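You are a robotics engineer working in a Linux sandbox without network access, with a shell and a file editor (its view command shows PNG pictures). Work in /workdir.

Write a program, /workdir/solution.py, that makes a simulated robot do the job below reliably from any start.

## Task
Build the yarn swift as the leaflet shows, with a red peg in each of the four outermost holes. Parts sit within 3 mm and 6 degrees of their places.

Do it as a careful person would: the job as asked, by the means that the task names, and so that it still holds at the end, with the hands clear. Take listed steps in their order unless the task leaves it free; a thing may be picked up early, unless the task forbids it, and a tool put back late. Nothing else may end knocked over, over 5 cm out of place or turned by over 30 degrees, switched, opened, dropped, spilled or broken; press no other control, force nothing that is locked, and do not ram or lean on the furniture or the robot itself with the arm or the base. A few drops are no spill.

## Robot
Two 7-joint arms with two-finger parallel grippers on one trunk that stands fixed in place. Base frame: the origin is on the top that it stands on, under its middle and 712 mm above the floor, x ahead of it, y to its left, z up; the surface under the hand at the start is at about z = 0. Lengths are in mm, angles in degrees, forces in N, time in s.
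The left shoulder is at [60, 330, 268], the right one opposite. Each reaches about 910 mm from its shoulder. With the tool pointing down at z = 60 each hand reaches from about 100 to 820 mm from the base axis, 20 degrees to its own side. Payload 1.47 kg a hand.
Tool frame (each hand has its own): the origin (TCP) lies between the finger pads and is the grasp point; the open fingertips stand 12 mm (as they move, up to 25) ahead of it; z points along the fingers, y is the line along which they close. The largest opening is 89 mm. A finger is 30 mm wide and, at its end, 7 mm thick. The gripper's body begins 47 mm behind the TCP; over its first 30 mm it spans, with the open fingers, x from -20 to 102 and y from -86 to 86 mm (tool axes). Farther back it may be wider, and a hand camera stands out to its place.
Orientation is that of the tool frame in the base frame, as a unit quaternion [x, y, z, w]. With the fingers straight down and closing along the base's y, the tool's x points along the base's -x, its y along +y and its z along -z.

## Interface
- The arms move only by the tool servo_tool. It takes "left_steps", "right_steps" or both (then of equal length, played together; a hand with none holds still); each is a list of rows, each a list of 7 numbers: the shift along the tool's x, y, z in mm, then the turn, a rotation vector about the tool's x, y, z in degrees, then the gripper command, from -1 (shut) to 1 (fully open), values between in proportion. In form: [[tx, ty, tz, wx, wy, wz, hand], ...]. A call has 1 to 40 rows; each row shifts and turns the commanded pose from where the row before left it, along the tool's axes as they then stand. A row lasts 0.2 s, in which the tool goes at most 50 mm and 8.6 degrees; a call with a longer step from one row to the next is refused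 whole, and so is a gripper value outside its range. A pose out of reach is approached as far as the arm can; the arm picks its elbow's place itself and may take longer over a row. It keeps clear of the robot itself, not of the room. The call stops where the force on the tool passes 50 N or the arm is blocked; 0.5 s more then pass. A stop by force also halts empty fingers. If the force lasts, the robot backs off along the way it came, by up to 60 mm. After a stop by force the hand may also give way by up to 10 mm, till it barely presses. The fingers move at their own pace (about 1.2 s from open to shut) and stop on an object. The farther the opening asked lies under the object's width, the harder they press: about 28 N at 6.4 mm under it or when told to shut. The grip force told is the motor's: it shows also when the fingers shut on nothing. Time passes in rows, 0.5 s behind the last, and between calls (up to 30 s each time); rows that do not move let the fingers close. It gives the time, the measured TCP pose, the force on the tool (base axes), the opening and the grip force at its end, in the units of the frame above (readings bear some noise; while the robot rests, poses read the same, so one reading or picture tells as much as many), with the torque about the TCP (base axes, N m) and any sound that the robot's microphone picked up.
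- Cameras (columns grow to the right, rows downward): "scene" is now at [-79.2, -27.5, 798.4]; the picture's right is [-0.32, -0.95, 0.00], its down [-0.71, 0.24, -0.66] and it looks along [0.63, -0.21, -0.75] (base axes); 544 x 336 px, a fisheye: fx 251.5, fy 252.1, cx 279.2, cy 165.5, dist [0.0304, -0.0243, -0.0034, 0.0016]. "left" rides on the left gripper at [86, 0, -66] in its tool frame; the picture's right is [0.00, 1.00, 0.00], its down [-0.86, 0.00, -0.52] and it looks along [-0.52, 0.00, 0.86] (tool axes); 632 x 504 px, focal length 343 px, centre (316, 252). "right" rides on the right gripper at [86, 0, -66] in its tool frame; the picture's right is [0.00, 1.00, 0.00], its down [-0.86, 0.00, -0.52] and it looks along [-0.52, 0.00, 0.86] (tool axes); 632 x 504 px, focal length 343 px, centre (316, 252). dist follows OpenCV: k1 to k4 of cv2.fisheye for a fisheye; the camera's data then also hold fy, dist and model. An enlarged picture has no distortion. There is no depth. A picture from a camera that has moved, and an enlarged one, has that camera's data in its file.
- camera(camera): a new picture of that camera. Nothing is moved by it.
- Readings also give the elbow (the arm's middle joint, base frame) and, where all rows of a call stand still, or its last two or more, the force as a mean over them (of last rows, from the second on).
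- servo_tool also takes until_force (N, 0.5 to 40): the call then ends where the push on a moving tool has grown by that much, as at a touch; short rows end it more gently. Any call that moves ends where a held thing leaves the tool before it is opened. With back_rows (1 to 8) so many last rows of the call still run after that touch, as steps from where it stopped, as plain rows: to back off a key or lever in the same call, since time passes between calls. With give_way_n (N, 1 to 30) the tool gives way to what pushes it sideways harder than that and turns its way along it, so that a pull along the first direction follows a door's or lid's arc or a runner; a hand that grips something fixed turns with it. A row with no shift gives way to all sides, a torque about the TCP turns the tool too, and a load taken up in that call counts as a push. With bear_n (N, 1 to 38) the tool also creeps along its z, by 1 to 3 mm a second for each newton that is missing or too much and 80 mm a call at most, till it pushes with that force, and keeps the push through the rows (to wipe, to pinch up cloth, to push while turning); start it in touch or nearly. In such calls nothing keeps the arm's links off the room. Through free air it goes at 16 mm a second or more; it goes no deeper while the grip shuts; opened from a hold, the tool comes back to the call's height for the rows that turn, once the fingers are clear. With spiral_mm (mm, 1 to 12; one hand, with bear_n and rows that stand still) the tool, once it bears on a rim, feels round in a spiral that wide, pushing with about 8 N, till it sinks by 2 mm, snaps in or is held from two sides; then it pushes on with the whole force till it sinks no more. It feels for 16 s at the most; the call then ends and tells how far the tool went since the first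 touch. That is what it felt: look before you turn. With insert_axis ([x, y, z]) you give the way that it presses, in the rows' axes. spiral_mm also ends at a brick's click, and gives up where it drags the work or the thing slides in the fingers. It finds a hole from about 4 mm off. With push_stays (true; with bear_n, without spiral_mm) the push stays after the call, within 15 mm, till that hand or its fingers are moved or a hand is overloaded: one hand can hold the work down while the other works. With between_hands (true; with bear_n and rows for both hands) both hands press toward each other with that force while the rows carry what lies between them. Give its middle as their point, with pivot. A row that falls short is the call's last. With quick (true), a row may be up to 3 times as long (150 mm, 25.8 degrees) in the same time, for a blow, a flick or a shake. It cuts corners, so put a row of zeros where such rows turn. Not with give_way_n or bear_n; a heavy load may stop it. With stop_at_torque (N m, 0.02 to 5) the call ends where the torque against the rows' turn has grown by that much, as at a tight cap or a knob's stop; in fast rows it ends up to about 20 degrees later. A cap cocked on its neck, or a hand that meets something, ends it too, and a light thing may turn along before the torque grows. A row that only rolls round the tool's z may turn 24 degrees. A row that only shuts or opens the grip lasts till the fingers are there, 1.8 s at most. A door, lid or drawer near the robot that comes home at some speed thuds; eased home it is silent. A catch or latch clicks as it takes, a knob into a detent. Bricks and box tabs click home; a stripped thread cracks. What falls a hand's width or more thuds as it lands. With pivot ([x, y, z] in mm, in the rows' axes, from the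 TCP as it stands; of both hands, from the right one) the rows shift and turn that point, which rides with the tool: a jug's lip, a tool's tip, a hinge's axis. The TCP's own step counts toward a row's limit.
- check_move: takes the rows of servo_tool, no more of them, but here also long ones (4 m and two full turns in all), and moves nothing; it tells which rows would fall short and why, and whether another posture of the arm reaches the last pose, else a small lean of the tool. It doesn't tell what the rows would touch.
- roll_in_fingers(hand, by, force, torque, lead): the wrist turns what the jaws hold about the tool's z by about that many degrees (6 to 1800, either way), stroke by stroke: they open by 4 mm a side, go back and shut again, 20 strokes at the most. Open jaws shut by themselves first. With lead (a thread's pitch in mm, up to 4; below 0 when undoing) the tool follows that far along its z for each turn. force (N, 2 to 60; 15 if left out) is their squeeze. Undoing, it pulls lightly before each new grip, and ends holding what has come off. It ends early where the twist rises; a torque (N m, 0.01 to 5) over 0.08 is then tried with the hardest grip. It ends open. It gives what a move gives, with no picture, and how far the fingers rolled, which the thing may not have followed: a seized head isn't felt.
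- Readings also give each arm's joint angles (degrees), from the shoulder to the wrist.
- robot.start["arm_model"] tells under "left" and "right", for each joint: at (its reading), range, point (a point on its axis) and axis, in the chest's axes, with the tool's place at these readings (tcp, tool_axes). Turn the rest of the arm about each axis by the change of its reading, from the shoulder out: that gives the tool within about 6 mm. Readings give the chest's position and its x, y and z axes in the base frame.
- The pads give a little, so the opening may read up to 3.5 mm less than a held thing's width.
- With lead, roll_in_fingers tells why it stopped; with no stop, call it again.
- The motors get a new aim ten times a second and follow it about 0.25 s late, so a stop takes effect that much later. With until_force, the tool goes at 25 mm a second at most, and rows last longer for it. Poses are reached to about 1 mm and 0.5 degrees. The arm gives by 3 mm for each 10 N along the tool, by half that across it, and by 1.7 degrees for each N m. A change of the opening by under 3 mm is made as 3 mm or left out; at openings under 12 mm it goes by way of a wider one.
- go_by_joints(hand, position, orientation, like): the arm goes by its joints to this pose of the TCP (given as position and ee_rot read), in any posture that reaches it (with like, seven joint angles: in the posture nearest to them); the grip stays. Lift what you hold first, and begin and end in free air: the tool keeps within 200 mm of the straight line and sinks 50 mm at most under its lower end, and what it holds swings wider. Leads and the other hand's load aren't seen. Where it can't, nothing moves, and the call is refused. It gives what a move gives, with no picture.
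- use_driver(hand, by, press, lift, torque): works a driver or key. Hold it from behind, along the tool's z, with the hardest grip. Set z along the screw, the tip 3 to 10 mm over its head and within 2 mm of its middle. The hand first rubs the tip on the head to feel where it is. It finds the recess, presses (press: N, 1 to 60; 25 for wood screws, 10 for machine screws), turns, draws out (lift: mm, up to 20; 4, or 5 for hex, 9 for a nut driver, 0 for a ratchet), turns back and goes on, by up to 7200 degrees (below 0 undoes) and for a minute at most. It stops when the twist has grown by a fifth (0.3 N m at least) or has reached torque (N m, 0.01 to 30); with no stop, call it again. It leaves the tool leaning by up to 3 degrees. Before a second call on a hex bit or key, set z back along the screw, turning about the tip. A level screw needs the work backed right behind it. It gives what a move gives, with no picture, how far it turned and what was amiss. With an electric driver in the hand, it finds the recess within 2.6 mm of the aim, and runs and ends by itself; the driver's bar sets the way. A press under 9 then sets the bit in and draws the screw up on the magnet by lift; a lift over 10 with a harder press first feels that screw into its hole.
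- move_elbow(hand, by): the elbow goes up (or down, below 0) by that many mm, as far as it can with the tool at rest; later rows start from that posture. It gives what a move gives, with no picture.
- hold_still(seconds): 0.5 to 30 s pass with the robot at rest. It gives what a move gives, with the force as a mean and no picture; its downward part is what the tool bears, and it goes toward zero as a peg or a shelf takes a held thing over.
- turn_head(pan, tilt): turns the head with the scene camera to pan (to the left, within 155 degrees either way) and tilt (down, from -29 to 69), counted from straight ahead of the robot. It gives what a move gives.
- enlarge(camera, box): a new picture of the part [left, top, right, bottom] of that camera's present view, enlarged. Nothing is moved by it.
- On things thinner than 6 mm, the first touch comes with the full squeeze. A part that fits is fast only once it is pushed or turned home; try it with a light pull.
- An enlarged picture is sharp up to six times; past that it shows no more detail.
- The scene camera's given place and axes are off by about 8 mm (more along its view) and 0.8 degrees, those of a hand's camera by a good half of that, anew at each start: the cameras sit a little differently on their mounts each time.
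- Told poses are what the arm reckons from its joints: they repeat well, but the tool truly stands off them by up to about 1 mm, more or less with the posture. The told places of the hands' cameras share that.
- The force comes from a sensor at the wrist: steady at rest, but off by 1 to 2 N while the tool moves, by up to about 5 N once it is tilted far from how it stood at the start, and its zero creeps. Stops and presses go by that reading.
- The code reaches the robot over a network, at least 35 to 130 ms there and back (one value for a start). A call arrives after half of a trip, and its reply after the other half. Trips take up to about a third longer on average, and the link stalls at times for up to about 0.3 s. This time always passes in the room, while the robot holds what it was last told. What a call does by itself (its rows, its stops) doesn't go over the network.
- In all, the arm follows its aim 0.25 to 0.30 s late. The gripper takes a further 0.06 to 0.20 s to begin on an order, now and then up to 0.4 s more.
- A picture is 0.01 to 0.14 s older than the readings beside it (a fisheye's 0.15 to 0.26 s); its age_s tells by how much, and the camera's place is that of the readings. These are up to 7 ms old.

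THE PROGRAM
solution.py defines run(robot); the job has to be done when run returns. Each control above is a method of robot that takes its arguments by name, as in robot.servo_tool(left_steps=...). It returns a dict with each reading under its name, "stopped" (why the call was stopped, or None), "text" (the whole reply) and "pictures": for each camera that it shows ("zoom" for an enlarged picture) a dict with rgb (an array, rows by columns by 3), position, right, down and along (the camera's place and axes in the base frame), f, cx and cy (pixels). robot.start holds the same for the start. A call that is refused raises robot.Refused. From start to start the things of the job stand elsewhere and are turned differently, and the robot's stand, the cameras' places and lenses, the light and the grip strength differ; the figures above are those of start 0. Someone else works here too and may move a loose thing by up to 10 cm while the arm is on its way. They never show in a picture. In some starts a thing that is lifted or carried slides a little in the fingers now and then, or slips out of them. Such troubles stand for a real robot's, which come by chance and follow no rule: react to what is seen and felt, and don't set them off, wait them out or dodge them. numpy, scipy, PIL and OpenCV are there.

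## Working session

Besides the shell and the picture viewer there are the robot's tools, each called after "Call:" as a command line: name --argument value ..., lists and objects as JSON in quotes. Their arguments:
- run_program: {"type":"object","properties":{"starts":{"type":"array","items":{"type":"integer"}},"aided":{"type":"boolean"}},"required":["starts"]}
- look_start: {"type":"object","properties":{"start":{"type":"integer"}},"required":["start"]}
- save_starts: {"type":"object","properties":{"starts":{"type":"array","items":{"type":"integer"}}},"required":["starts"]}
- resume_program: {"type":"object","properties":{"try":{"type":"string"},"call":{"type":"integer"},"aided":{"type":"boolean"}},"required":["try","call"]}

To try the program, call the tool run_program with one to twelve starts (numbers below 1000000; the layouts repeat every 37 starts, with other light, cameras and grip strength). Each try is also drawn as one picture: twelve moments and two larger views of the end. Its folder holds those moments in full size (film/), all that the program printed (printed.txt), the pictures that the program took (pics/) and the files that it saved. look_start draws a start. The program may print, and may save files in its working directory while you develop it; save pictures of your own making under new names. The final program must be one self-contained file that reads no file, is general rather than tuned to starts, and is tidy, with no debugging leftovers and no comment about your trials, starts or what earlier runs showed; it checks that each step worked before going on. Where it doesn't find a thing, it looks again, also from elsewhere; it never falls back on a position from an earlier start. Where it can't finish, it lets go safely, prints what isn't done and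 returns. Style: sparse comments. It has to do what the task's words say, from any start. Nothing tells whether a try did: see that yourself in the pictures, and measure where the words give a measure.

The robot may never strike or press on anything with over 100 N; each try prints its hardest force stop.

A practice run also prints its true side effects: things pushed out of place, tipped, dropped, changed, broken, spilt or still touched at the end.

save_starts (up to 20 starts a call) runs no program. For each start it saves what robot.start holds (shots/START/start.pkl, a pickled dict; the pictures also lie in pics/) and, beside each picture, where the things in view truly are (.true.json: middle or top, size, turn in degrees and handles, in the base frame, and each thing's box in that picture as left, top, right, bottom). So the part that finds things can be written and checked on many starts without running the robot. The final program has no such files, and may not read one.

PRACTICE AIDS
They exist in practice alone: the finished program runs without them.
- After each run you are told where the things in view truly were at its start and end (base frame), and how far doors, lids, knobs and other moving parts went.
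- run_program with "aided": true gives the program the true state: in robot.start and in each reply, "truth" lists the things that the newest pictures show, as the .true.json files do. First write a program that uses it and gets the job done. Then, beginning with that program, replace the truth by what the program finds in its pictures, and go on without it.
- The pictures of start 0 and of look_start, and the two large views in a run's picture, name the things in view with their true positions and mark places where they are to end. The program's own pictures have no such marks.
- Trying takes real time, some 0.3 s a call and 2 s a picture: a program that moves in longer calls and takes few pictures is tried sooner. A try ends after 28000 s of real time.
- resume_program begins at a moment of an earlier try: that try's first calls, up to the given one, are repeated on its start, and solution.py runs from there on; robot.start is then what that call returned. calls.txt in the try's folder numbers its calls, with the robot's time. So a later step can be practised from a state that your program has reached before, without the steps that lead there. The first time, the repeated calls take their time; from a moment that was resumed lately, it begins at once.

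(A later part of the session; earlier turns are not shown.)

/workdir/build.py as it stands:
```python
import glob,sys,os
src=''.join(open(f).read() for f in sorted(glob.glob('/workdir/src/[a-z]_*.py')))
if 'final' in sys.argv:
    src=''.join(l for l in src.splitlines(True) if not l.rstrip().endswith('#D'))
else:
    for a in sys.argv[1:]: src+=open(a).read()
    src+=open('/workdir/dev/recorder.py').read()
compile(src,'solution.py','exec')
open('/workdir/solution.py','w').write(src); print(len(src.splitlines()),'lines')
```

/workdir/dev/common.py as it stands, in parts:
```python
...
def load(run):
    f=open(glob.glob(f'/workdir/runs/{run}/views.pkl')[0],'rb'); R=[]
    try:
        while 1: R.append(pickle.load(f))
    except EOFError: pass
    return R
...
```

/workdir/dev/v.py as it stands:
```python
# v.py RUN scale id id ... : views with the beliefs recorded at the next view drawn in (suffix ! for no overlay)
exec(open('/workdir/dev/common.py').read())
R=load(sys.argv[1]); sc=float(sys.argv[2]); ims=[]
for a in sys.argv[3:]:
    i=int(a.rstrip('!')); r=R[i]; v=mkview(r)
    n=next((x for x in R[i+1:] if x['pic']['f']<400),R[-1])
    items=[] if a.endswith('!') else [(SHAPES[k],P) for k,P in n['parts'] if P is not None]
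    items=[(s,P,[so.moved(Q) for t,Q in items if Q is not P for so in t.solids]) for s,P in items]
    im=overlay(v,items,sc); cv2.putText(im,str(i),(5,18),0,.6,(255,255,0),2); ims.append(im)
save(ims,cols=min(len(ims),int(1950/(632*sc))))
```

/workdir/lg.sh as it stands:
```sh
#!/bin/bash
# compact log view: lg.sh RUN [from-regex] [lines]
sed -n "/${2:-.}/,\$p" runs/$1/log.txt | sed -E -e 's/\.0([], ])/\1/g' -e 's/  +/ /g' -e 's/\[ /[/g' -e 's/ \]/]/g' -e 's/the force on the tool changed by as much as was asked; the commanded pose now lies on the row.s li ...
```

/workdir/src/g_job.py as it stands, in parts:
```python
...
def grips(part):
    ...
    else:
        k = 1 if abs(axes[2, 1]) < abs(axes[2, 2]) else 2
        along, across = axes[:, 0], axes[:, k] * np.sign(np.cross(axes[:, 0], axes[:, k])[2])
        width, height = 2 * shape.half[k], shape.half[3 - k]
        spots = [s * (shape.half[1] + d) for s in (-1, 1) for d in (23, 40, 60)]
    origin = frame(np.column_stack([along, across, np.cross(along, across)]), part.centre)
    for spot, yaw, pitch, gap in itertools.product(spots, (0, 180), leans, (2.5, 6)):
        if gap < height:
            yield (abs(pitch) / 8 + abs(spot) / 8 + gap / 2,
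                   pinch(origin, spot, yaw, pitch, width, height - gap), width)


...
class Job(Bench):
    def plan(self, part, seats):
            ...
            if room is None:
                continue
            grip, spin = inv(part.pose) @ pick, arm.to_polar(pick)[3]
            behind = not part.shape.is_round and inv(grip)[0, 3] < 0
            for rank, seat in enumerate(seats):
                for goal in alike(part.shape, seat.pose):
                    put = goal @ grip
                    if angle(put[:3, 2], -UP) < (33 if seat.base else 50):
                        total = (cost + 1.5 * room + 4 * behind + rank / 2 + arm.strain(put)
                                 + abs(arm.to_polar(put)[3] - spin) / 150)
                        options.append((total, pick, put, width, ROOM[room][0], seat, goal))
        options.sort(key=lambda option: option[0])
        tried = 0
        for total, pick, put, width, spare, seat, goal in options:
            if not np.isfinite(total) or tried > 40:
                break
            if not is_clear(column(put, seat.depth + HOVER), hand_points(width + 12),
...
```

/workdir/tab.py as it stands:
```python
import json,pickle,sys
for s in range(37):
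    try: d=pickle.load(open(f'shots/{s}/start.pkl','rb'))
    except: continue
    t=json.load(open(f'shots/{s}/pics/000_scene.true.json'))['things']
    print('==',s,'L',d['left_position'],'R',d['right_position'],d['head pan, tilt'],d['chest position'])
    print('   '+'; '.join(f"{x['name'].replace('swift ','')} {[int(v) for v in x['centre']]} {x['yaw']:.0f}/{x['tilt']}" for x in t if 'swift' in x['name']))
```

```bash
cd /workdir && ls runs shots | head -80; python tab.py 2>/dev/null | head -45; ls runs/012_start0
```

```text
runs:
002_start1
004_start0
005_start0
006_start12
007_start0
008_start1
008_start10
008_start12
008_start14
008_start16
008_start19
008_start2
008_start22
008_start26
008_start3
008_start30
008_start5
009_start1
010_start1
011_start0
012_start0

shots:
0
1
10
11
12
13
14
15
16
17
18
19
2
20
21
22
23
24
25
26
27
28
29
3
30
31
32
33
34
35
36
4
5
6
7
8
9
== 0 L [462.4, -21.0, 292.4] R [68.3, -730.6, 250.6] [-18.8, 48.5] [-0.1, 0.0, 268.1]
   cross foot [365, -140, 18] -90/0; collar [223, -325, 17] -18/0; plain arm [150, -205, 15] -90/0; teal arm [150, -595, 15] -90/0; peg [255, -630, 53] -90/0; peg [255, -715, 53] -90/0; peg [345, -630, 53] -90/0; peg [345, -715, 53] -90/0; yarn leaflet [510, -400, 133] -90/0
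== 1 L [462.0, -25.0, 278.4] R [68.7, -730.9, 354.0] [-24.5, 49.0] [-0.1, -0.0, 267.9]
   cross foot [364, 90, 18] -114/0; spindle [255, 50, 50] -90/0; collar [204, -283, 17] -179/0; plain arm [152, -70, 15] -105/0; teal arm [128, -592, 15] -74/0; peg [255, -480, 53] -90/0; peg [255, -565, 53] -90/0; peg [345, -480, 53] -90/0; peg [345, -565, 53] -90/0; yarn leaflet [510, -250, 133] -90/0
== 2 L [388.3, -49.0, 308.0] R [68.2, -730.4, 308.9] [-45.4, 43.4] [0.1, 0.1, 268.0]
   cross foot [328, -50, 18] 87/0; spindle [255, -50, 50] -90/0; collar [357, -307, 17] 37/0; plain arm [150, -155, 15] -90/0; teal arm [171, -499, 15] 177/0; peg [255, -580, 53] -90/0; peg [255, -665, 53] -90/0; peg [345, -580, 53] -90/0; peg [345, -665, 53] -90/0; yarn leaflet [510, -350, 133] -90/0
== 3 L [390.3, -36.6, 314.1] R [68.5, -730.1, 289.3] [-42.4, 53.4] [0.3, -0.0, 268.0]
   cross foot [409, -17, 18] 111/6; spindle [255, -50, 50] -90/0; collar [325, -165, 17] -20/0; plain arm [150, -155, 15] -90/0; teal arm [130, -595, 15] 111/0; peg [255, -580, 53] -90/0; peg [255, -665, 53] -90/0; peg [345, -580, 53] -90/0; peg [345, -665, 53] -90/0
== 4 L [456.8, -74.0, 267.2] R [68.1, -730.4, 358.6] [-27.8, 58.0] [-0.1, 0.1, 268.0]
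   cross foot [365, -90, 18] -90/0; collar [303, 4, 17] 150/0; plain arm [150, -155, 15] -90/0; teal arm [150, -545, 15] -90/0; peg [255, -580, 53] -90/0; peg [255, -665, 53] -90/0; peg [345, -580, 53] -90/0; peg [345, -665, 53] -90/0; yarn leaflet [510, -350, 133] -90/0
== 5 L [461.7, -13.8, 281.9] R [67.8, -730.5, 278.3] [-49.5, 63.3] [0.0, -0.1, 267.9]
   cross foot [351, -316, 18] -87/0; spindle [255, -50, 50] -90/0; collar [336, -27, 17] 8/0; plain arm [129, -62, 15] 83/0; teal arm [149, -589, 15] 73/0; peg [255, -580, 53] -90/0; peg [255, -665, 53] -90/0; peg [345, -580, 53] -90/0; peg [345, -665, 53] -90/0
== 6 L [462.2, -18.8, 338.1] R [68.6, -730.2, 309.0] [-16.5, 68.8] [0.1, -0.2, 268.0]
   cross foot [365, -90, 18] -90/0; collar [261, -5, 17] 110/0; plain arm [161, -194, 15] 87/0; teal arm [162, -587, 15] 75/0; peg [255, -580, 53] -90/0; peg [255, -665, 53] -90/0; peg [345, -580, 53] -90/0; peg [345, -665, 53] -90/0
== 7 L [462.5, -21.1, 320.7] R [68.4, -730.6, 345.3] [-41.8, 68.8] [-0.1, 0.1, 268.1]
   cross foot [397, -55, 17] 5/3; spindle [255, -50, 50] -90/0; collar [351, -416, 17] -152/0; plain arm [154, -99, 15] 98/0; teal arm [126, -648, 15] -107/0; peg [255, -580, 53] -90/0; peg [255, -665, 53] -90/0; peg [345, -580, 53] -90/0; peg [345, -665, 53] -90/0
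== 8 L [386.9, -61.4, 302.6] R [68.3, -730.6, 266.2] [-42.2, 68.8] [-0.0, -0.0, 268.1]
   cross foot [362, -12, 18] 96/0; spindle [255, 0, 50] -90/0; collar [208, -365, 17] -13/0; plain arm [150, -105, 15] -90/0; teal arm [131, -577, 15] -116/0; peg [255, -530, 53] -90/0; peg [255, -615, 53] -90/0; peg [345, -530, 53] -90/0; peg [345, -615, 53] -90/0; yarn leaflet [510, -300, 133] -90/0
== 9 L [461.4, -33.0, 346.7] R [68.3, -730.4, 342.7] [-43.3, 68.8] [-0.1, -0.0, 268.0]
   cross foot [377, -281, 18] -91/0; spindle [255, -50, 50] -90/0; collar [244, -180, 17] -84/0; plain arm [150, -155, 15] -90/0; teal arm [138, -644, 15] 73/0; peg [255, -580, 53] -90/0; peg [255, -665, 53] -90/0; peg [345, -580, 53] -90/0; peg [345, -665, 53] -90/0
== 10 L [69.0, 730.4, 299.9] R [460.8, 42.0, 260.2] [54.1, 68.8] [0.0, -0.0, 268.0]
   cross foot [401, 547, 17] 0/3; spindle [255, 550, 50] -90/0; collar [267, 606, 17] 162/0; plain arm [115, 453, 15] 7/2; teal arm [219, -122, 15] -1/0; peg [255, 20, 53] -90/0; peg [255, -65, 53] -90/0; peg [345, 20, 53] -90/0; peg [345, -65, 53] -90/0
== 11 L [502.7, -13.8, 274.0] R [68.2, -730.5, 356.2] [-47.0, 60.7] [0.1, 0.1, 268.1]
   cross foot [387, 44, 18] -166/0; spindle [255, 50, 50] -90/0; collar [341, -76, 17] -164/0; plain arm [150, -55, 15] -90/0; teal arm [127, -571, 15] -71/0; peg [255, -480, 53] -90/0; peg [255, -565, 53] -90/0; peg [345, -480, 53] -90/0; peg [345, -565, 53] -90/0; yarn leaflet [510, -250, 133] -90/0
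== 12 L [461.9, -27.0, 352.8] R [338.9, -526.5, 352.9] [-33.9, 68.8] [0.0, -0.1, 268.0]
   cross foot [365, 110, 18] -90/0; spindle [255, 150, 50] -90/0; collar [205, 167, 17] 67/0; plain arm [150, 45, 15] -90/0; teal arm [209, -173, 15] -91/0; peg [255, -380, 53] -90/0; peg [255, -465, 53] -90/0; peg [345, -380, 53] -90/0; peg [345, -465, 53] -90/0
== 13 L [462.4, -3.2, 327.3] R [67.9, -730.4, 251.1] [-30.5, 65.5] [-0.0, 0.1, 268.0]
   cross foot [320, -83, 18] 93/0; spindle [255, -50, 50] -90/0; collar [386, -19, 17] -132/0; plain arm [150, -155, 15] -90/0; teal arm [150, -545, 15] -90/0; peg [255, -580, 53] -90/0; peg [255, -665, 53] -90/0; peg [345, -580, 53] -90/0; peg [345, -665, 53] -90/0
== 14 L [462.3, -22.4, 329.8] R [68.1, -730.7, 293.3] [-44.3, 68.8] [-0.1, -0.1, 267.9]
   cross foot [340, 3, 18] -101/0; spindle [255, 50, 50] -90/0; collar [117, -246, 15] -169/14; plain arm [148, 30, 15] -104/0; teal arm [173, -544, 15] 92/0; peg [255, -480, 53] -90/0; peg [255, -565, 53] -90/0; peg [345, -565, 53] -90/0
== 15 L [457.2, -69.3, 228.2] R [68.5, -730.5, 310.6] [-24.2, 65.1] [0.1, 0.1, 268.0]
   cross foot [352, 47, 18] 76/0; spindle [255, 50, 50] -90/0; collar [367, -150, 17] -52/0; plain arm [152, -13, 15] -102/0; teal arm [150, -445, 15] -90/0; peg [255, -480, 53] -90/0; peg [255, -565, 53] -90/0; peg [345, -480, 53] -90/0; peg [345, -565, 53] -90/0; yarn leaflet [510, -250, 133] -90/0
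== 16 L [389.7, -35.6, 301.6] R [68.1, -730.0, 281.9] [-50.6, 53.0] [0.0, -0.0, 268.1]
   cross foot [363, -15, 18] -91/0; spindle [255, -50, 50] -90/0; collar [305, -134, 17] 75/0; plain arm [163, -112, 15] -89/0; teal arm [114, -642, 14] 99/6; peg [255, -580, 53] -90/0; peg [255, -665, 53] -90/0; peg [345, -580, 53] -90/0; peg [345, -665, 53] -90/0
== 17 L [388.3, -51.0, 279.6] R [383.8, -401.0, 337.7] [-8.3, 68.8] [0.2, 0.1, 268.1]
   cross foot [365, 10, 18] -90/0; collar [300, 22, 17] 100/0; plain arm [130, -16, 15] 103/0; teal arm [150, -445, 15] -90/0; peg [255, -480, 53] -90/0; peg [255, -565, 53] -90/0; peg [345, -480, 53] -90/0; peg [345, -565, 53] -90/0
== 18 L [459.1, -59.2, 228.3] R [68.7, -730.6, 315.0] [-29.0, 68.8] [-0.0, -0.2, 267.9]
   cross foot [384, -6, 18] -176/0; spindle [255, 0, 50] -90/0; collar [293, -135, 17] -178/0; plain arm [166, -62, 15] 88/0; teal arm [204, -573, 15] 90/0; peg [255, -530, 53] -90/0; peg [255, -615, 53] -90/0; peg [345, -530, 53] -90/0; peg [345, -615, 53] -90/0; yarn leaflet [510, -300, 133] -90/0
== 19 L [462.4, -26.3, 260.5] R [68.3, -730.4, 310.0] [-31.1, 44.1] [0.2, -0.1, 267.9]
   cross foot [308, 40, 17] -18/6; spindle [255, -50, 50] -90/0; collar [218, -171, 17] -52/0; plain arm [150, -155, 15] -90/0; teal arm [159, -614, 15] -103/0; peg [255, -580, 53] -90/0; peg [255, -665, 53] -90/0; peg [345, -580, 53] -90/0; peg [345, -665, 53] -90/0; yarn leaflet [510, -350, 133] -90/0
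== 20 L [461.2, -37.9, 228.6] R [68.3, -730.5, 319.4] [-40.8, 58.6] [-0.1, -0.0, 268.0]
   cross foot [347, -87, 18] 91/0; spindle [255, 0, 50] -90/0; collar [349, -284, 17] 47/0; plain arm [150, -105, 15] -90/0; teal arm [171, -554, 15] -77/0; peg [255, -530, 53] -90/0; peg [255, -615, 53] -90/0; peg [345, -615, 53] -90/0; yarn leaflet [510, -300, 133] -90/0
== 21 L [389.8, -36.7, 279.6] R [68.3, -730.3, 317.2] [-37.8, 68.8] [0.0, -0.1, 268.0]
   cross foot [418, 156, 17] -156/3; spindle [255, 150, 50] -90/0; collar [269, 87, 17] -105/0; plain arm [158, -55, 15] -100/0; teal arm [163, -511, 15] 91/0; peg [255, -380, 53] -90/0; peg [255, -465, 53] -90/0; peg [345, -380, 53] -90/0; peg [345, -465, 53] -90/0; yarn leaflet [510, -150, 133] -90/0
== 22 L [455.2, -83.7, 254.6] R [67.9, -730.5, 316.0] [-30.6, 61.8] [0.1, 0.0, 267.8]
calls.txt
film
film.png
log.txt
pics
printed.txt
solution.py
views.pkl
```

View /workdir/start0/pics/000_scene.png

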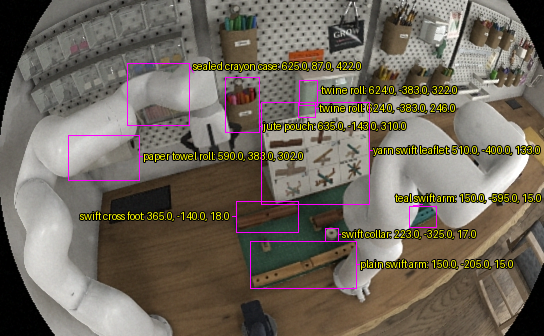

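```bash
cd /workdir && python - <<'E'
import re
p='src/g_job.py'; s=open(p).read()
s=s.replace("4 * behind","1 * behind").replace("yield (abs(pitch) / 8 + abs(spot) / 8 + gap / 2,","yield (abs(pitch) / 5 + abs(spot) / 8 + gap / 2,")
open(p,'w').write(s)
E
python build.py
```

```text
1313 lines
```

Call:
run_program --starts '[0,4,6,13]' --aided true

```text
start 0: the program ran to its end; ended at 173 s after 116 calls; force stops 0; side effects: none; picture: runs/013_start0/film.png
truly, at the start (base frame, mm): swift cross foot middle [365.0, -140.0, 18.0], turned -90.0 degrees; swift collar middle [223.0, -325.0, 17.0], turned -18.0 degrees; plain swift arm middle [150.0, -205.0, 15.0], turned -90.0 degrees; teal swift arm middle [150.0, -595.0, 15.0], turned -90.0 degrees; swift peg middle [255.0, -630.0, 53.0], turned -90.0 degrees; swift peg middle [255.0, -715.0, 53.0], turned -90.0 degrees; swift peg middle [345.0, -630.0, 53.0], turned -90.0 degrees; swift peg middle [345.0, -715.0, 53.0], turned -90.0 degrees; jute pouch middle [635.0, -143.0, 310.0], turned -90.0 degrees; sealed crayon case middle [625.0, 87.0, 422.0], turned -90.0 degrees; twine roll middle [624.0, -383.0, 322.0], turned -90.0 degrees; twine roll middle [624.0, -383.0, 246.0], turned -90.0 degrees; paper towel roll middle [590.0, 383.0, 302.0], turned 90.0 degrees; yarn swift leaflet middle [510.0, -400.0, 133.0], turned -90.0 degrees
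truly, at the end (base frame, mm): swift cross foot middle [285.0, -400.0, 18.0], turned 180.0 degrees; swift spindle middle [285.0, -400.0, 54.0], turned -159.0 degrees; swift collar middle [285.0, -400.0, 41.0], turned -38.0 degrees; plain swift arm middle [150.0, -205.0, 15.0], turned -90.0 degrees; teal swift arm middle [150.0, -595.0, 15.0], turned -90.0 degrees; swift peg middle [255.0, -630.0, 53.0], turned -90.0 degrees; swift peg middle [255.0, -715.0, 53.0], turned -90.0 degrees; swift peg middle [345.0, -630.0, 53.0], turned -90.0 degrees; swift peg middle [345.0, -715.0, 53.0], turned -90.0 degrees; swift bottom foot middle [285.0, -400.0, 18.0], turned -90.0 degrees; swift project board middle [265.0, -400.0, 14.0], turned -90.0 degrees; yarn swift leaflet middle [510.0, -400.0, 133.0], turned -90.0 degrees; paper towel roll middle [590.0, 383.0, 302.0], turned 90.0 degrees; twine roll middle [624.0, -383.0, 246.0], turned -90.0 degrees; twine roll middle [624.0, -447.0, 246.0], turned -90.0 degrees; big clear tub middle [624.0, -447.0, 296.0], turned -90.0 degrees
truly, parts that move: left socket flap turns from 0 (shut) to 95 (open) degrees: -0 at the start, -0 to -0 on the way, -0 at the end
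CRASH ~~~~~^^^^^^
  File "solution.py", line 1021, in grips
    shape, axes = part.shape, part.pose[:3, :3]
                              ~~~~~~~~~^^^^^^^^
TypeError: 'NoneType' object is not subscriptable

start 4: the program ran to its end; ended at 421 s after 291 calls; force stops 0; side effects: none; picture: runs/013_start4/film.png
truly, at the start (base frame, mm): swift cross foot middle [365.0, -90.0, 18.0], turned -90.0 degrees; swift collar middle [303.0, 4.0, 17.0], turned 150.0 degrees; plain swift arm middle [150.0, -155.0, 15.0], turned -90.0 degrees; teal swift arm middle [150.0, -545.0, 15.0], turned -90.0 degrees; swift peg middle [255.0, -580.0, 53.0], turned -90.0 degrees; swift peg middle [255.0, -665.0, 53.0], turned -90.0 degrees; swift peg middle [345.0, -580.0, 53.0], turned -90.0 degrees; swift peg middle [345.0, -665.0, 53.0], turned -90.0 degrees; jute pouch middle [635.0, -93.0, 310.0], turned -90.0 degrees; twine roll middle [624.0, -333.0, 246.0], turned -90.0 degrees; sealed crayon case middle [625.0, 137.0, 422.0], turned -90.0 degrees; twine roll middle [624.0, -333.0, 322.0], turned -90.0 degrees; yarn swift leaflet middle [510.0, -350.0, 133.0], turned -90.0 degrees; big clear tub middle [624.0, -397.0, 296.0], turned -90.0 degrees; twine roll middle [624.0, -397.0, 246.0], turned -90.0 degrees; twine roll middle [624.0, -397.0, 322.0], turned -90.0 degrees
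truly, at the end (base frame, mm): swift cross foot middle [285.0, -349.0, 18.0], turned 180.0 degrees; swift spindle middle [286.0, -348.0, 54.0], turned -149.0 degrees; swift collar middle [285.0, -349.0, 41.0], turned 90.0 degrees; plain swift arm middle [286.0, -347.0, 61.0], turned 134.0 degrees; teal swift arm middle [285.0, -347.0, 61.0], turned 44.0 degrees; swift peg middle [170.0, -229.0, 101.0], turned -1.0 degrees; swift peg middle [167.0, -462.0, 101.0], turned -76.0 degrees; swift peg middle [402.0, -465.0, 101.0], turned -75.0 degrees; swift peg middle [404.0, -233.0, 101.0], turned -39.0 degrees; yarn swift leaflet middle [510.0, -350.0, 133.0], turned -90.0 degrees; swift bottom foot middle [285.0, -350.0, 18.0], turned -90.0 degrees; felt pen middle [612.0, -124.0, 298.0], turned 56.0 degrees; swift project board middle [265.0, -350.0, 14.0], turned -90.0 degrees; paper towel roll middle [590.0, 433.0, 302.0], turned 90.0 degrees; felt pen middle [612.0, -95.0, 302.0], turned 50.0 degrees; felt pen middle [612.0, -80.0, 302.0], turned -99.0 degrees
truly, parts that move: left socket flap turns from 0 (shut) to 95 (open) degrees: -0 at the start, -0 to -0 on the way, -0 at the end

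start 6: the program ran to its end; ended at 130 s after 88 calls; force stops 0; side effects: none; picture: runs/013_start6/film.png
truly, at the start (base frame, mm): swift cross foot middle [365.0, -90.0, 18.0], turned -90.0 degrees; swift collar middle [261.0, -5.0, 17.0], turned 110.0 degrees; plain swift arm middle [161.0, -194.0, 15.0], turned 87.0 degrees; teal swift arm middle [162.0, -587.0, 15.0], turned 75.0 degrees; swift peg middle [255.0, -580.0, 53.0], turned -90.0 degrees; swift peg middle [255.0, -665.0, 53.0], turned -90.0 degrees; swift peg middle [345.0, -580.0, 53.0], turned -90.0 degrees; swift peg middle [345.0, -665.0, 53.0], turned -90.0 degrees; felt pen middle [612.0, -95.0, 302.0], turned 50.0 degrees; felt pen middle [612.0, -124.0, 298.0], turned 56.0 degrees; felt pen middle [629.0, -113.0, 295.0], turned -165.0 degrees; jute pouch middle [635.0, -93.0, 310.0], turned -90.0 degrees; sealed crayon case middle [625.0, 137.0, 422.0], turned -90.0 degrees; twine roll middle [624.0, -333.0, 322.0], turned -90.0 degrees; twine roll middle [624.0, -333.0, 246.0], turned -90.0 degrees; twine roll middle [624.0, -397.0, 322.0], turned -90.0 degrees
truly, at the end (base frame, mm): swift cross foot middle [284.0, -350.0, 18.0], turned -180.0 degrees; swift spindle middle [300.0, -130.0, 50.0], turned -103.0 degrees; swift collar middle [261.0, -5.0, 17.0], turned 110.0 degrees; plain swift arm middle [161.0, -194.0, 15.0], turned 87.0 degrees; teal swift arm middle [162.0, -587.0, 15.0], turned 75.0 degrees; swift peg middle [255.0, -580.0, 53.0], turned -90.0 degrees; swift peg middle [255.0, -665.0, 53.0], turned -90.0 degrees; swift peg middle [345.0, -580.0, 53.0], turned -90.0 degrees; swift peg middle [345.0, -665.0, 53.0], turned -90.0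 degrees; coloured pencil middle [610.0, -701.0, 308.0], turned -133.0 degrees; coloured pencil middle [610.0, -720.0, 308.0], turned -146.0 degrees; coloured pencil middle [617.0, -670.0, 307.0], turned 117.0 degrees; coloured pencil middle [616.0, -728.0, 307.0], turned -155.0 degrees; jute pouch middle [635.0, -692.0, 310.0], turned -90.0 degrees; paper towel roll middle [590.0, 433.0, 302.0], turned 90.0 degrees; coloured pencil middle [654.0, -683.0, 310.0], turned -10.0 degrees
truly, parts that move: left socket flap turns from 0 (shut) to 95 (open) degrees: -0 at the start, -0 to -0 on the way, -0 at the end
CRASH ~~~~~^^^^^^
  File "solution.py", line 1021, in grips
    shape, axes = part.shape, part.pose[:3, :3]
                              ~~~~~~~~~^^^^^^^^
TypeError: 'NoneType' object is not subscriptable

start 13: the program ran to its end; ended at 141 s after 95 calls; force stops 0; side effects: none; picture: runs/013_start13/film.png
truly, at the start (base frame, mm): swift cross foot middle [320.0, -83.0, 18.0], turned 93.0 degrees; swift spindle middle [255.0, -50.0, 50.0], turned -90.0 degrees; swift collar middle [386.0, -19.0, 17.0], turned -132.0 degrees; plain swift arm middle [150.0, -155.0, 15.0], turned -90.0 degrees; teal swift arm middle [150.0, -545.0, 15.0], turned -90.0 degrees; swift peg middle [255.0, -580.0, 53.0], turned -90.0 degrees; swift peg middle [255.0, -665.0, 53.0], turned -90.0 degrees; swift peg middle [345.0, -580.0, 53.0], turned -90.0 degrees; swift peg middle [345.0, -665.0, 53.0], turned -90.0 degrees; felt pen middle [613.0, -64.0, 298.0], turned -100.0 degrees; felt pen middle [612.0, -80.0, 302.0], turned -99.0 degrees; felt pen middle [612.0, -95.0, 302.0], turned 50.0 degrees; felt pen middle [612.0, -124.0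, 298.0], turned 56.0 degrees; felt pen middle [629.0, -113.0, 295.0], turned -165.0 degrees; jute pouch middle [635.0, -93.0, 310.0], turned -90.0 degrees; sealed crayon case middle [625.0, 136.0, 422.0], turned -90.0 degrees
truly, at the end (base frame, mm): swift cross foot middle [285.0, -350.0, 18.0], turned 0.0 degrees; swift spindle middle [287.0, -351.0, 54.0], turned -146.0 degrees; swift collar middle [386.0, -19.0, 17.0], turned -132.0 degrees; plain swift arm middle [150.0, -155.0, 15.0], turned -90.0 degrees; teal swift arm middle [150.0, -545.0, 15.0], turned -90.0 degrees; swift peg middle [255.0, -580.0, 53.0], turned -90.0 degrees; swift peg middle [255.0, -665.0, 53.0], turned -90.0 degrees; swift peg middle [345.0, -580.0, 53.0], turned -90.0 degrees; swift peg middle [345.0, -665.0, 53.0], turned -90.0 degrees; swift bottom foot middle [285.0, -350.0, 18.0], turned -90.0 degrees; swift project board middle [265.0, -350.0, 14.0], turned -90.0 degrees; yarn swift leaflet middle [510.0, -350.0, 133.0], turned -90.0 degrees; paper towel roll middle [590.0, 433.0, 302.0], turned 90.0 degrees; twine roll middle [623.0, -333.0, 246.0], turned -90.0 degrees; twine roll middle [623.0, -397.0, 246.0], turned -90.0 degrees; sealed crayon case middle [625.0, 136.0, 422.0], turned -90.0 degrees
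truly, parts that move: left socket flap turns from 0 (shut) to 95 (open) degrees: -0 at the start, -0 to -0 on the way, -0 at the end
CRASH ~~~~~^^^^^^
  File "solution.py", line 1021, in grips
    shape, axes = part.shape, part.pose[:3, :3]
                              ~~~~~~~~~^^^^^^^^
TypeError: 'NoneType' object is not subscriptable
```

```bash
cd /workdir && W=170 ./lg.sh 013_start0 "" 200 | grep -v '^\[[0-9 ]*\] base' | head -60; echo; W=170 ./lg.sh 013_start6 "== spindle" 30; echo;  W=170 ./lg.sh 013_start13 "" 200 | grep -E "collar|TROUBLE"
```

```text
[3 2] head [310. -400. 0.]
[18 27] mat [278.02 -400.7 0. 0. 0. -2.] 0.7183069
[28 44] cal [-2.11 1.23 -4.16 -0.52 0.1 -0.26 -13.35 0.28 0. 0. 0. 2.] [264.69 -399.95 0. 0. 0. 0.] [0.57 0.59 0.58 0.49 0.7 0.68 0.69] 0.59
[28 44] track bottom foot [0 1 2 3] 0.82 [0.08 0.13 -0.26 0.06 -0.27 0.07] TRUE [285 -400 18] yaw -90 tilt 0 err [-0.2 0.2 -0.3]
[28 44] track spindle [0 1 2 3] 0.81 [0.04 0.32 0. 0. 0. -0.] TRUE [255 -100 50] yaw -90 tilt 0 err [-0.3 0.4 0.]
[28 44] track peg [0 1 2 3] 0.94 [0.03 -0.12 0. 0. 0. -0.] TRUE [345 -630 53] yaw -90 tilt 0 err [-90.3 -0.1 0.]
[28 44] track peg [0 1 2 3] 0.93 [-0.15 0.06 0. 0. 0. -0.] TRUE [345 -630 53] yaw -90 tilt 0 err [-0.4 0.1 0.]
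[28 44] track peg [0 1 2 3] 0.96 [0.01 -0.09 0. 0. 0. -0.] TRUE [345 -630 53] yaw -90 tilt 0 err [-90.3 -85. 0.]
[28 44] track peg [0 1 2 3] 0.86 [-0.06 0.05 0. 0. 0. -0.] TRUE [345 -630 53] yaw -90 tilt 0 err [-0.4 -84.9 0.]
[28 44] find cross foot 0.57
[28 44] track cross foot [0 1 2 3] 0.83 [-0.23 -0.27 -1.07 0.61 2.17 -0.73] TRUE [365 -140 18] yaw -90 tilt 0 err [-0.3 0.2 -0.2]
[28 44] find collar 0.68
[28 44] track collar [0 1 2 3] 0.88 [0.68 0.6 -0.37 0.01 -1.16 -0.01] TRUE [223 -325 17] yaw -18 tilt 0 err [-0.3 0.1 0.2]
[28 44] find plain arm 0.40
[28 44] track plain arm [0 1 2 3] 0.35 [-0.87 0.04 -0.94 0.09 -0.16 -0.04] TRUE [150 -205 15] yaw -90 tilt 0 err [-10. 0.6 7.2]
[28 44] find teal arm 0.57
[28 44] track teal arm [0 1 2 3] 0.87 [-1.14 1.1 -0.86 -0.84 0.78 0.48] TRUE [150 -595 15] yaw -90 tilt 0 err [-0.2 -0.1 -0.3]
[28 44] ===== cross foot
[29 44] plan cross foot 7.9 1 24 30 [25.78 338.42 32.19 64.21 -0.07 -0.23] [-21.01 194.83 32.13 21.08 -0. -0.] z 82.1893608280978
[33 62] track cross foot [7] 0.97 [-0.05 -0.48 -0.13 -0.01 0.11 -0.03] TRUE [365 -140 18] yaw -90 tilt 0 err [-0.4 -0.3 -0.3]
[35 65] track cross foot [8] 0.98 [0.08 0.06 0.04 0.03 -0.02 -0.02] TRUE [365 -140 18] yaw -90 tilt 0 err [-0.3 -0.2 -0.3]
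[37 70] shut 40 40 [-0.24 -0.18 0.72 -0.22 0.14 0.21]
[39 72] held cross foot [9] 0.97 [0.34 -0.2 0.09 0.16 -0.1 -0.05] TRUE [364 -139 48] yaw -90 tilt 0 err [-0.4 -0.6 -0.7]
[42 79] held cross foot [10 11] 0.94 [0.08 0.01 0.12 -0.47 0.04 -0.08] TRUE [285 -400 68] yaw -180 tilt 0 err [-0.3 0.4 -0.8]
[42 79] align [0.12 0.35 -22.95] [0.45 -0.06 -0.13]
[45 83] held cross foot [12 13] 0.98 [-0.15 -0.03 -0.08 0.48 0.08 -0.01] TRUE [284 -400 44] yaw -180 tilt 0 err [0.1 0.3 -0.3]
[45 83] align [0.53 0.31 0.05] [-0.25 0.02 -0.1]
[48 86] held cross foot [14 15] 0.98 [-0.06 -0.07 0.08 0. -0.09 -0.07] TRUE [285 -400 45] yaw 180 tilt 0 err [-0.4 0.6 -0.6]
[48 86] align [-0.19 -0.02 -0.29] [-0.25 -0.08 0.41]
[49 89] .servo_tool r13 TOUCH [241.5 -399.5 42.2] [-0.1 0.5 -1.1] 40.0
[49 89] lowered True [0.3 0. 10.79]
[51 89] held cross foot [16 17] 0.96 [-0.04 -0.01 -0.12 -0.14 0.13 -0.08] TRUE [285 -400 27] yaw 180 tilt 0 err [-0.2 0.6 -0.]
[54 93] track cross foot [18] 0.98 [-0.01 -0.11 0.63 0.11 0.02 -0.29] TRUE [285 -400 18] yaw 180 tilt 0 err [-0.6 0.5 -0.3]
[55 94] ===== spindle
[56 94] plan spindle 0 1 24 50 [49.78 301.7 83. -4.78 -0. 0.] [-17.2 234.97 86.71 1.98 -0. -0.] z 133.0
[60 100] track spindle [19] 0.81 [0.17 -0.03 0. 0. 0. -0.] TRUE [255 -100 50] yaw -90 tilt 0 err [-0.1 0.3 0.]
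[62 103] track spindle [20] 0.88 [-0.1 -0.41 0. 0. 0. -0.] TRUE [255 -100 50] yaw -90 tilt 0 err [-0.2 -0.1 0.]
[64 107] shut 11.9 12 [-0.09 0.07 -0.8 0.17 0.19 0.13]
[66 109] held spindle [21] 0.84 [0. -0.17 -0.11 -0.09 -0.11 0.] TRUE [254 -99 100] yaw -90 tilt 0 err [0.3 -0.2 0.2]
[69 114] held spindle [22 23] 0.89 [-1. -0.12 1.21 0.31 0.47 -0.] TRUE [283 -401 99] yaw -158 tilt 0 err [-1. 1.3 -1.1]
[69 114] align [1.86 0.03 -21.] [0.05 0.59 -0.08]
[72 118] held spindle [24 25] 0.86 [-0.19 0.04 0.3 -0.07 0.34 0.] TRUE [286 -400 78] yaw -159 tilt 0 err [-1. 0.5 -1.4]
[72 118] align [-0.46 -0.44 0.65] [0.12 0.33 0.45]
[75 120] held spindle [26 27] 0.84 [-0.21 0.07 0.2 -0.02 0.01 0.] TRUE [285 -401 78] yaw -158 tilt 1 err [-1.2 1.1 -1.4]
[75 120] align [0.88 0.01 0.42] [0.08 -0.12 0.]
[78 122] held spindle [28 29] 0.86 [0.19 -0.12 -0.24 0.14 -0.11 -0.] TRUE [286 -400 78] yaw -158 tilt 1 err [-1. 0.4 -0.7]
[78 122] align [0.04 -0.65 0.03] [-0.42 -0.14 -0.11]
[81 125] held spindle [30 31] 0.84 [-0.24 0.1 0.34 -0.08 0.23 0.] TRUE [286 -400 79] yaw -158 tilt 1 err [-1.3 0.3 -1.8]
[81 125] align [0.06 -0.15 -0.07] [0.06 0.01 -0.1]
[82 130] lowered False [-0.8 0. 0.27]
[84 130] held spindle [32 33] 0.82 [0.64 -0.03 -0.96 -0. -0.88 0.] TRUE [285 -400 55] yaw -158 tilt 1 err [-0.5 0.1 -0.6]
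[87 133] track spindle [34] 0.91 [0.63 0.47 0. 0. 0. -0.] TRUE [285 -400 54] yaw -159 tilt 0 err [0.4 0.6 0.2]
[88 134] ===== collar
[89 134] plan collar 1.9 1 24 30 [1.51 164.91 37.05 -26.79 7.21 15.9] [-17.43 236.69 61.11 -27.86 7.01 13.26] z 87.05165838581603
[93 139] track collar [35] 0.96 [0.52 0.27 0.25 0.02 -0.87 -0.01] TRUE [223 -325 17] yaw -18 tilt 0 err [0.2 0.3 0.4]
[95 142] track collar [36] 0.95 [0.17 -0.52 -0.06 -0.09 -0.53 -0.] TRUE [223 -325 17] yaw -18 tilt 0 err [0.3 -0.2 0.4]
[97 146] shut 39.7 40 [0.04 0.07 -0.29 0.13 -0.09 0.24]
[99 148] held collar [37] 0.81 [0.26 -0.19 -0.14 0.16 0.82 -0.04] TRUE [222 -325 47] yaw -18 tilt 0 err [1.1 -0.1 0.4]
[102 152] held collar [38 39] 0.90 [0. -0.03 -0.02 0.12 -0.04 -0.03] TRUE [284 -399 134] yaw -39 tilt 0 err [0.9 0.1 0.7]
[102 152] align [-0.06 -0.9 -22.5] [-0.11 -0.09 0.06]

[61 97] ===== spindle
[62 97] plan spindle 0 1 24 50 [55.15 340.97 83. 4.89 -0. -0.] [-5.03 224.98 86.72 5.13 -0. -0.] z 133.0
[66 102] track spindle [23] 0.87 [-0.32 0.39 0. 0. 0. 0.] TRUE [255 -50 50] yaw -90 tilt 0 err [-0.4 0. 0.]
[68 105] track spindle [24] 0.81 [-0.09 -0.38 0. 0. 0. 0.] TRUE [255 -50 50] yaw -90 tilt 0 err [-0.5 -0.4 0.]
[70 110] shut 12 12 [-0.32 0.38 -0.2 -0.1 -0.06 0.38]
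[72 112] held spindle [25] 0.85 [0.08 -0.16 0.12 -0.45 0.02 0.] TRUE [255 -50 100] yaw -90 tilt 0 err [-1. 0.1 0.3]
[73 114] .servo_tool r9 LEFT THE TOOL [310.3 -170.3 132.7] [-0.4 0.2 0.9] 0.0
[73 114] TROUBLE r9 LEFT THE TOOL 
[88 130] track bottom foot [26 27 28 29] 0.82 [0.25 -1.04 1.25 -0.25 -0.22 0.16] 
[88 130] track cross foot [26 27 28 29] 0.76 [-0.1 -0.25 0.91 0.25 0.46 -0.01] TRUE [284 -350 18] yaw -180 tilt 0 err [0.1 -0.2 0.6]
[88 130] track spindle [26 27 28 29] 0.08 [1.18 -1.71 0.01 0. 0. -0.] 
[88 130] track collar [26 27 28 29] 0.68 [-0.64 0.29 -1.26 -0.42 -0.48 -0.] TRUE [261 -5 17] yaw 110 tilt 0 err [-0.6 -0.5 -0.4]
[88 130] track plain arm [26 27 28 29] 0.82 [-0.23 -0.09 -0.45 -0.22 -0.08 0.19] TRUE [161 -194 15] yaw 87 tilt 0 err [-0.4 -0.4 -0.4]
[88 130] track teal arm [26 27 28 29] 0.81 [0.69 -0.09 0.52 -0.14 -0.21 0.04] TRUE [162 -587 15] yaw 75 tilt 0 err [-0.1 -0.3 -0.1]
[88 130] track peg [26 27 28 29] 0.82 [0.45 -0.11 0. 0. 0. 0.] TRUE [255 -580 53] yaw -90 tilt 0 err [0.1 -0. 0.]
[88 130] track peg [26 27 28 29] 0.75 [-0. 0.01 0. 0. 0. 0.] TRUE [345 -580 53] yaw -90 tilt 0 err [-0.3 0.3 0.]
[88 130] track peg [26 27 28 29] 0.74 [-0.02 -0.05 0. 0. 0. 0.] TRUE [255 -665 53] yaw -90 tilt 0 err [-0.1 0.2 0.]
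[88 130] track peg [26 27 28 29] 0.88 [0.07 -0.01 0. 0. 0. 0.] TRUE [345 -665 53] yaw -90 tilt 0 err [-0.1 0.5 0.]
[88 130] find spindle 0.67
[88 130] track spindle [26 27 28 29] 0.31 [1.33 0.22 -1.16 -0.34 -0.59 0.94] 
[88 130] CRASH Traceback (most recent call last):
 File "solution.py" line 1310 in run
 _run(_Robot(robot))
 ~~~~^^^^^^^^^^^^^^^
 File "solution.py" line 1255 in run
 job.build()
 ~~~~~~~~~^^
 File "solution.py" line 1236 in build
 *grip chosen = self.plan(part [seat])
 ~~~~~~~~~^^^^^^^^^^^^^^

[28 45] find collar 0.35
[28 45] track collar [0 1 2 3] 0.40 [0.58 -0.02 -1.02 -0.16 0.33 -0.09] TRUE [386 -19 17] yaw -132 tilt 0 err [-438.8 -938.9 71.9]
[95 141] ===== collar
```

View /workdir/runs/013_start4/film.png

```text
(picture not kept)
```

```bash
cd /workdir && W=150 ./lg.sh 013_start4 "" 400 | grep -E "=====|lowered|TOUCH|base after|plan|TROUBLE|real" ; W=150 ./lg.sh 013_start4 "== plain" 400 | grep -vE "track|shut" | head -42
```

```text
[28 46] ===== cross foot
[29 46] plan cross foot 8 1 24 30 [42.86 416.36 32.17 47.25 0.05 0.57] [-4.21 269.09 32.47 4.13 -0. -0.] z 82.16988898014773
[46 88] .servo_tool r15 TOUCH [328.7 -349.8 42.3] [-0.2 -1.2 -0.2] 40.0
[46 88] lowered True [1. 0.1 10.39]
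[48 88] base after [0.41 0.9 0.23 -0.38 -0.12 0.39] TRUE [285 -350 18] yaw -90 tilt 0 err [0.1 1. -0.2]
[52 93] ===== spindle
[53 93] plan spindle 0 1 24 50 [55.17 341.9 83. 4.82 -0. -0.] [-4.97 227.09 86.98 4.73 -0. -0.] z 133.0
[70 121] .servo_tool r17 TOUCH [286 -349.4 87] [0.3 -0.3 0.7] 12.0
[70 121] lowered True [1.1 0.2 1.53]
[72 121] base after [0.46 0.24 -0.2 0.03 -0.13 0.09] TRUE [286 -350 18] yaw 180 tilt 0 err [0.1 0.7 0.1]
[76 127] ===== collar
[77 127] plan collar 0 1 24 30 [53.65 413.63 35.32 4.95 4.34 1.14] [-4.97 226.57 58.15 4.74 -0. 0.] z 65.32076570339571
[95 164] .servo_tool r9 TOUCH [286.3 -348.6 59.6] [0.1 -0.5 0.7] 40.0
[95 164] lowered True [-0.1 1.2 0.95]
[97 164] base after [1.01 0.06 -0.44 0.12 0.1 -0.] TRUE [286 -349 18] yaw 180 tilt 0 err [1.1 -0.2 0.1]
[101 168] ===== plain arm
[102 168] plan plain arm 7.5 1 24 30 [67.35 232.54 32.34 22.8 -0.18 0.12] [-10.49 257.97 79.63 -34.68 -0. 0.] z 172.3414170991053
[128 212] .servo_tool r32 TOUCH [314.6 -377.6 84.4] [0.1 -0.2 -1] 32.0
[128 212] lowered True [-0.9 1.4 6.01]
[130 212] base after [0.24 0.12 -0.15 -0.13 0.19 0.17] TRUE [285 -349 18] yaw 180 tilt 0 err [0.8 0.1 -0.4]
[134 217] ===== teal arm
[135 217] plan teal arm 7.6 1 24 30 [-70.32 269.35 33.18 -19.69 -0.1 0.03] [2.09 253.39 79.1 42.49 -0. -0.] z 223.1812834933922
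[158 256] .servo_tool r35 TOUCH [314.7 -320.1 79.6] [-0.3 -0.3 0.3] 32.0
[158 256] lowered True [1. 0.2 1.23]
[160 256] base after [0.42 0.33 -0.11 0.29 -0.2 -0.19] TRUE [286 -347 61] yaw 134 tilt 0 err [-0.7 -0.4 -0.3]
[164 261] ===== peg
[165 261] plan peg 1.9 1 24 45 [-52.09 316.8 86. -7.92 2.07 14.86] [42.41 147.78 133.86 -12.79 3.32 14.63] z 176.0
[188 296] lowered False [0.1 0.1 -0.98]
[190 296] base after [0.18 0.05 -0.1 0.39 -0.45 0.08] TRUE [286 -347 61] yaw 134 tilt 0 err [-0.7 -0.3 -0.6]
[194 301] ===== peg
[195 301] plan peg 0 1 24 45 [-41.29 378.57 86. -3.72 -0. 0.] [-21.66 366.6 133.54 -8.93 -0. 0.] z 131.0
[222 338] lowered False [0.2 0. 0.08]
[224 338] base after [-0.4 -0.11 0.36 -0.07 0.45 0.17] TRUE [286 -347 61] yaw 135 tilt 0 err [-1.3 -0.5 -0.3]
[228 343] ===== peg
[229 343] plan peg 1.9 1 24 45 [-59.84 387.42 86. -0.16 0.04 15.] [-50.89 169.96 133.73 5.03 -1.32 14.94] z 131.0
[255 376] lowered False [-0.4 0. 0.08]
[257 376] base after [0.1 -0.12 0.39 0.18 0.13 -0.29] TRUE [286 -347 61] yaw 44 tilt 0 err [-0.8 1.3 -1.3]
[261 381] ===== peg
[262 381] plan peg 0 1 24 45 [-49.64 439.41 86. 4.63 -0. -0.] [16.13 357.53 132.26 -1.93 -0. 0.] z 291.0
[285 416] lowered False [-0.4 -0.4 -0.61]
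[287 416] base after [-0.18 -0.42 -0.48 0.42 0.14 0.06] TRUE [285 -347 61] yaw 44 tilt 0 err [-0. -0.6 -1.2]
[291 421] real 444 cpu 28 pictures 127
[101 168] ===== plain arm
[102 168] plan plain arm 7.5 1 24 30 [67.35 232.54 32.34 22.8 -0.18 0.12] [-10.49 257.97 79.63 -34.68 -0. 0.] z 172.3414170991053
[112 185] held plain arm [39] 0.89 [-0.5 0. 3.98 -0.04 5.04 -0.29] TRUE [150 -155 41] yaw -89 tilt 6 err [-0. 0.1 -0.4]
[115 193] held plain arm [40 41] 0.11 [1.67 5.09 0.6 -0.11 -0.8 0.87] TRUE [285 -351 118] yaw 135 tilt 22 err [-3.3 -2.5 15.6]
[115 193] base cross foot 0.49 [0.22 0.98 -0.03 0. 0. 0.46] TRUE [286 -349 18] yaw 180 tilt 0 err [0.3 0.8 0.5]
[115 193] align [4.67 5.26 -23.09] [0.03 -0.71 1.54]
[118 197] held plain arm [42 43] 0.18 [-1.03 -3.83 -1.57 -0.77 0.84 -1.13] TRUE [291 -344 108] yaw 136 tilt 10 err [-0.9 -1.2 7.5]
[118 197] base cross foot 0.81 [-0.11 -0.76 -0.26 0. 0. -0.53] TRUE [286 -349 18] yaw 180 tilt 0 err [0.2 0. 0.3]
[118 197] align [-3.93 -3.71 -5.24] [0.57 0.05 -1.52]
[121 199] held plain arm [44 45] 0.95 [0.07 -1.26 3.28 1.24 4.15 0.27] TRUE [288 -349 107] yaw 135 tilt 5 err [-0.3 0.6 0.2]
[121 199] base cross foot 0.94 [-0.14 0.13 -0.12 0. 0. 0.07] TRUE [286 -349 18] yaw 180 tilt 0 err [0. 0.1 0.2]
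[121 199] align [-2.28 -0.15 2.94] [2.13 3.89 0.26]
[124 202] held plain arm [46 47] 0.94 [-0.03 0.1 -0.1 -0.1 -0.11 -0.08] TRUE [285 -349 107] yaw 135 tilt 1 err [-0.5 0.3 -0.6]
[124 202] base cross foot 0.94 [-0.54 -0.01 -0.24 0. 0. 0.03] TRUE [285 -349 18] yaw 180 tilt 0 err [0.5 0.1 -0.1]
[124 202] align [0.96 -0.1 3.47] [0.36 0.13 0.18]
[127 205] held plain arm [48 49] 0.94 [0.06 0.03 0.05 -0.03 0.04 -0.03] TRUE [286 -349 110] yaw 135 tilt 0 err [-0.4 0.1 -0.1]
[127 205] base cross foot 0.97 [0.02 -0.14 -0.18 0. 0. -0.01] TRUE [285 -349 18] yaw 180 tilt 0 err [0.5 -0. -0.3]
[127 205] align [-0.05 -0.11 -0.11] [-0.03 -0.3 0.17]
[128 212] .servo_tool r32 TOUCH [314.6 -377.6 84.4] [0.1 -0.2 -1] 32.0
[128 212] lowered True [-0.9 1.4 6.01]
[130 212] held plain arm [50 51] 0.93 [0.52 -0.01 3.92 0.21 3.03 -0.07] TRUE [285 -347 62] yaw 135 tilt 3 err [-0.4 -0.5 -0.3]
[130 212] base after [0.24 0.12 -0.15 -0.13 0.19 0.17] TRUE [285 -349 18] yaw 180 tilt 0 err [0.8 0.1 -0.4]
[134 217] ===== teal arm
[135 217] plan teal arm 7.6 1 24 30 [-70.32 269.35 33.18 -19.69 -0.1 0.03] [2.09 253.39 79.1 42.49 -0. -0.] z 223.1812834933922
[145 232] held teal arm [55] 0.90 [-0.37 0.31 -0. 0.46 -0.26 0.03] TRUE [150 -545 46] yaw -90 tilt 0 err [-0.7 0.4 -1.1]
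[148 240] held teal arm [56 57] 0.98 [-0.26 -0.04 0.04 -2.29 0.21 0.16] TRUE [285 -347 132] yaw 44 tilt 0 err [-0.5 -0.5 -0.5]
[148 240] base plain arm 0.97 [-0.73 0.31 -0.53 0.05 -0.13 -0.02] TRUE [285 -348 61] yaw 135 tilt 0 err [-0.4 0.3 -0.5]
[148 240] align [-0.13 0.02 -21.95] [1.45 1.58 0.08]
[151 243] held teal arm [58 59] 0.97 [0.24 0.06 0.08 -0.54 0.27 -0.06] TRUE [286 -348 110] yaw 44 tilt 2 err [0. 0.1 -0.8]
[151 243] base plain arm 0.97 [0.22 0.07 0.09 0. 0. 0.05] TRUE [285 -348 61] yaw 135 tilt 0 err [-0.2 0.3 -0.4]
[151 243] align [-1.28 0.34 0.42] [0.61 0.73 0.18]
[154 246] held teal arm [60 61] 0.98 [-0.03 0.03 -0. -0.21 0. 0.03] TRUE [284 -348 110] yaw 45 tilt 3 err [0.6 0. -0.1]
[154 246] base plain arm 0.98 [0.04 0.1 0.04 0. 0. -0.01] TRUE [285 -348 61] yaw 135 tilt 0 err [-0.1 0.4 -0.4]
[154 246] align [0.24 0.41 -0.24] [0.01 -0.03 -0.31]
[157 248] held teal arm [62 63] 0.99 [0. -0.03 -0.07 0.21 -0.08 -0.01] TRUE [285 -347 110] yaw 44 tilt 3 err [0.1 -0.4 -0.1]
[157 248] base plain arm 0.98 [0.03 -0.11 0.22 0. 0. 0.01] TRUE [285 -348 61] yaw 135 tilt 0 err [-0.1 0.3 -0.1]
[157 248] align [-0.19 -0.32 -0.03] [-0.12 -0.14 0.2]
[158 256] .servo_tool r35 TOUCH [314.7 -320.1 79.6] [-0.3 -0.3 0.3] 32.0
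[158 256] lowered True [1. 0.2 1.23]
[160 256] held teal arm [64 65] 0.91 [0.16 -0.04 -0.12 0.11 -0.06 0.06] TRUE [286 -347 61] yaw 44 tilt 3 err [0.2 -0.1 0.2]
[160 256] base after [0.42 0.33 -0.11 0.29 -0.2 -0.19] TRUE [286 -347 61] yaw 134 tilt 0 err [-0.7 -0.4 -0.3]
[164 261] ===== peg
```

```bash
cd /workdir && python dev/v.py 013_start4 1 38 39 40! 54 55 56 && python - <<'E'
exec(open('/workdir/dev/common.py').read())
R=load('013_start4')
for i in (38,39,40,42,44,46,54,55,56,58):
    r=R[i]['readings']; print(i,r['t'],r['right_position'],r['right_opening'],r['right_gripper_force'],r['right_contact_force'],r['right_torque'])
E
```

```text
38 178.9 [149.9, -115.8, 72.8] 56.0 0.2 [0.0, -0.5, 0.7] [0.07, -0.01, 0.0]
39 185.1 [149.7, -115.6, 64.0] 32.0 27.9 [1.4, 0.1, -2.0] [0.25, 0.01, 0.19]
40 193.2 [313.2, -378.2, 154.1] 32.4 28.1 [0.7, -0.1, -0.6] [-0.03, 0.04, -0.01]
42 196.7 [319.9, -372.7, 134.4] 32.0 27.9 [0.1, -1.0, 6.8] [0.19, 0.29, 0.04]
44 199.4 [316.1, -377.8, 129.1] 32.0 27.6 [-0.3, -0.5, 6.9] [0.25, 0.25, 0.01]
46 201.9 [314.3, -378.7, 125.5] 32.0 28.1 [0.2, -0.3, -0.9] [0.0, -0.01, 0.0]
54 225.6 [150.6, -584.6, 73.6] 56.4 0.1 [0.1, -0.5, 0.5] [0.07, 0.01, 0.0]
55 231.9 [149.3, -584.0, 63.3] 32.0 27.8 [0.1, 0.0, -1.2] [0.0, 0.01, 0.02]
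56 239.7 [312.5, -319.7, 150.2] 32.0 28.1 [0.5, -0.2, -0.8] [0.06, 0.04, 0.0]
58 242.8 [314.3, -320.6, 127.8] 32.0 27.5 [0.3, -0.2, -0.6] [0.06, -0.01, 0.01]
```

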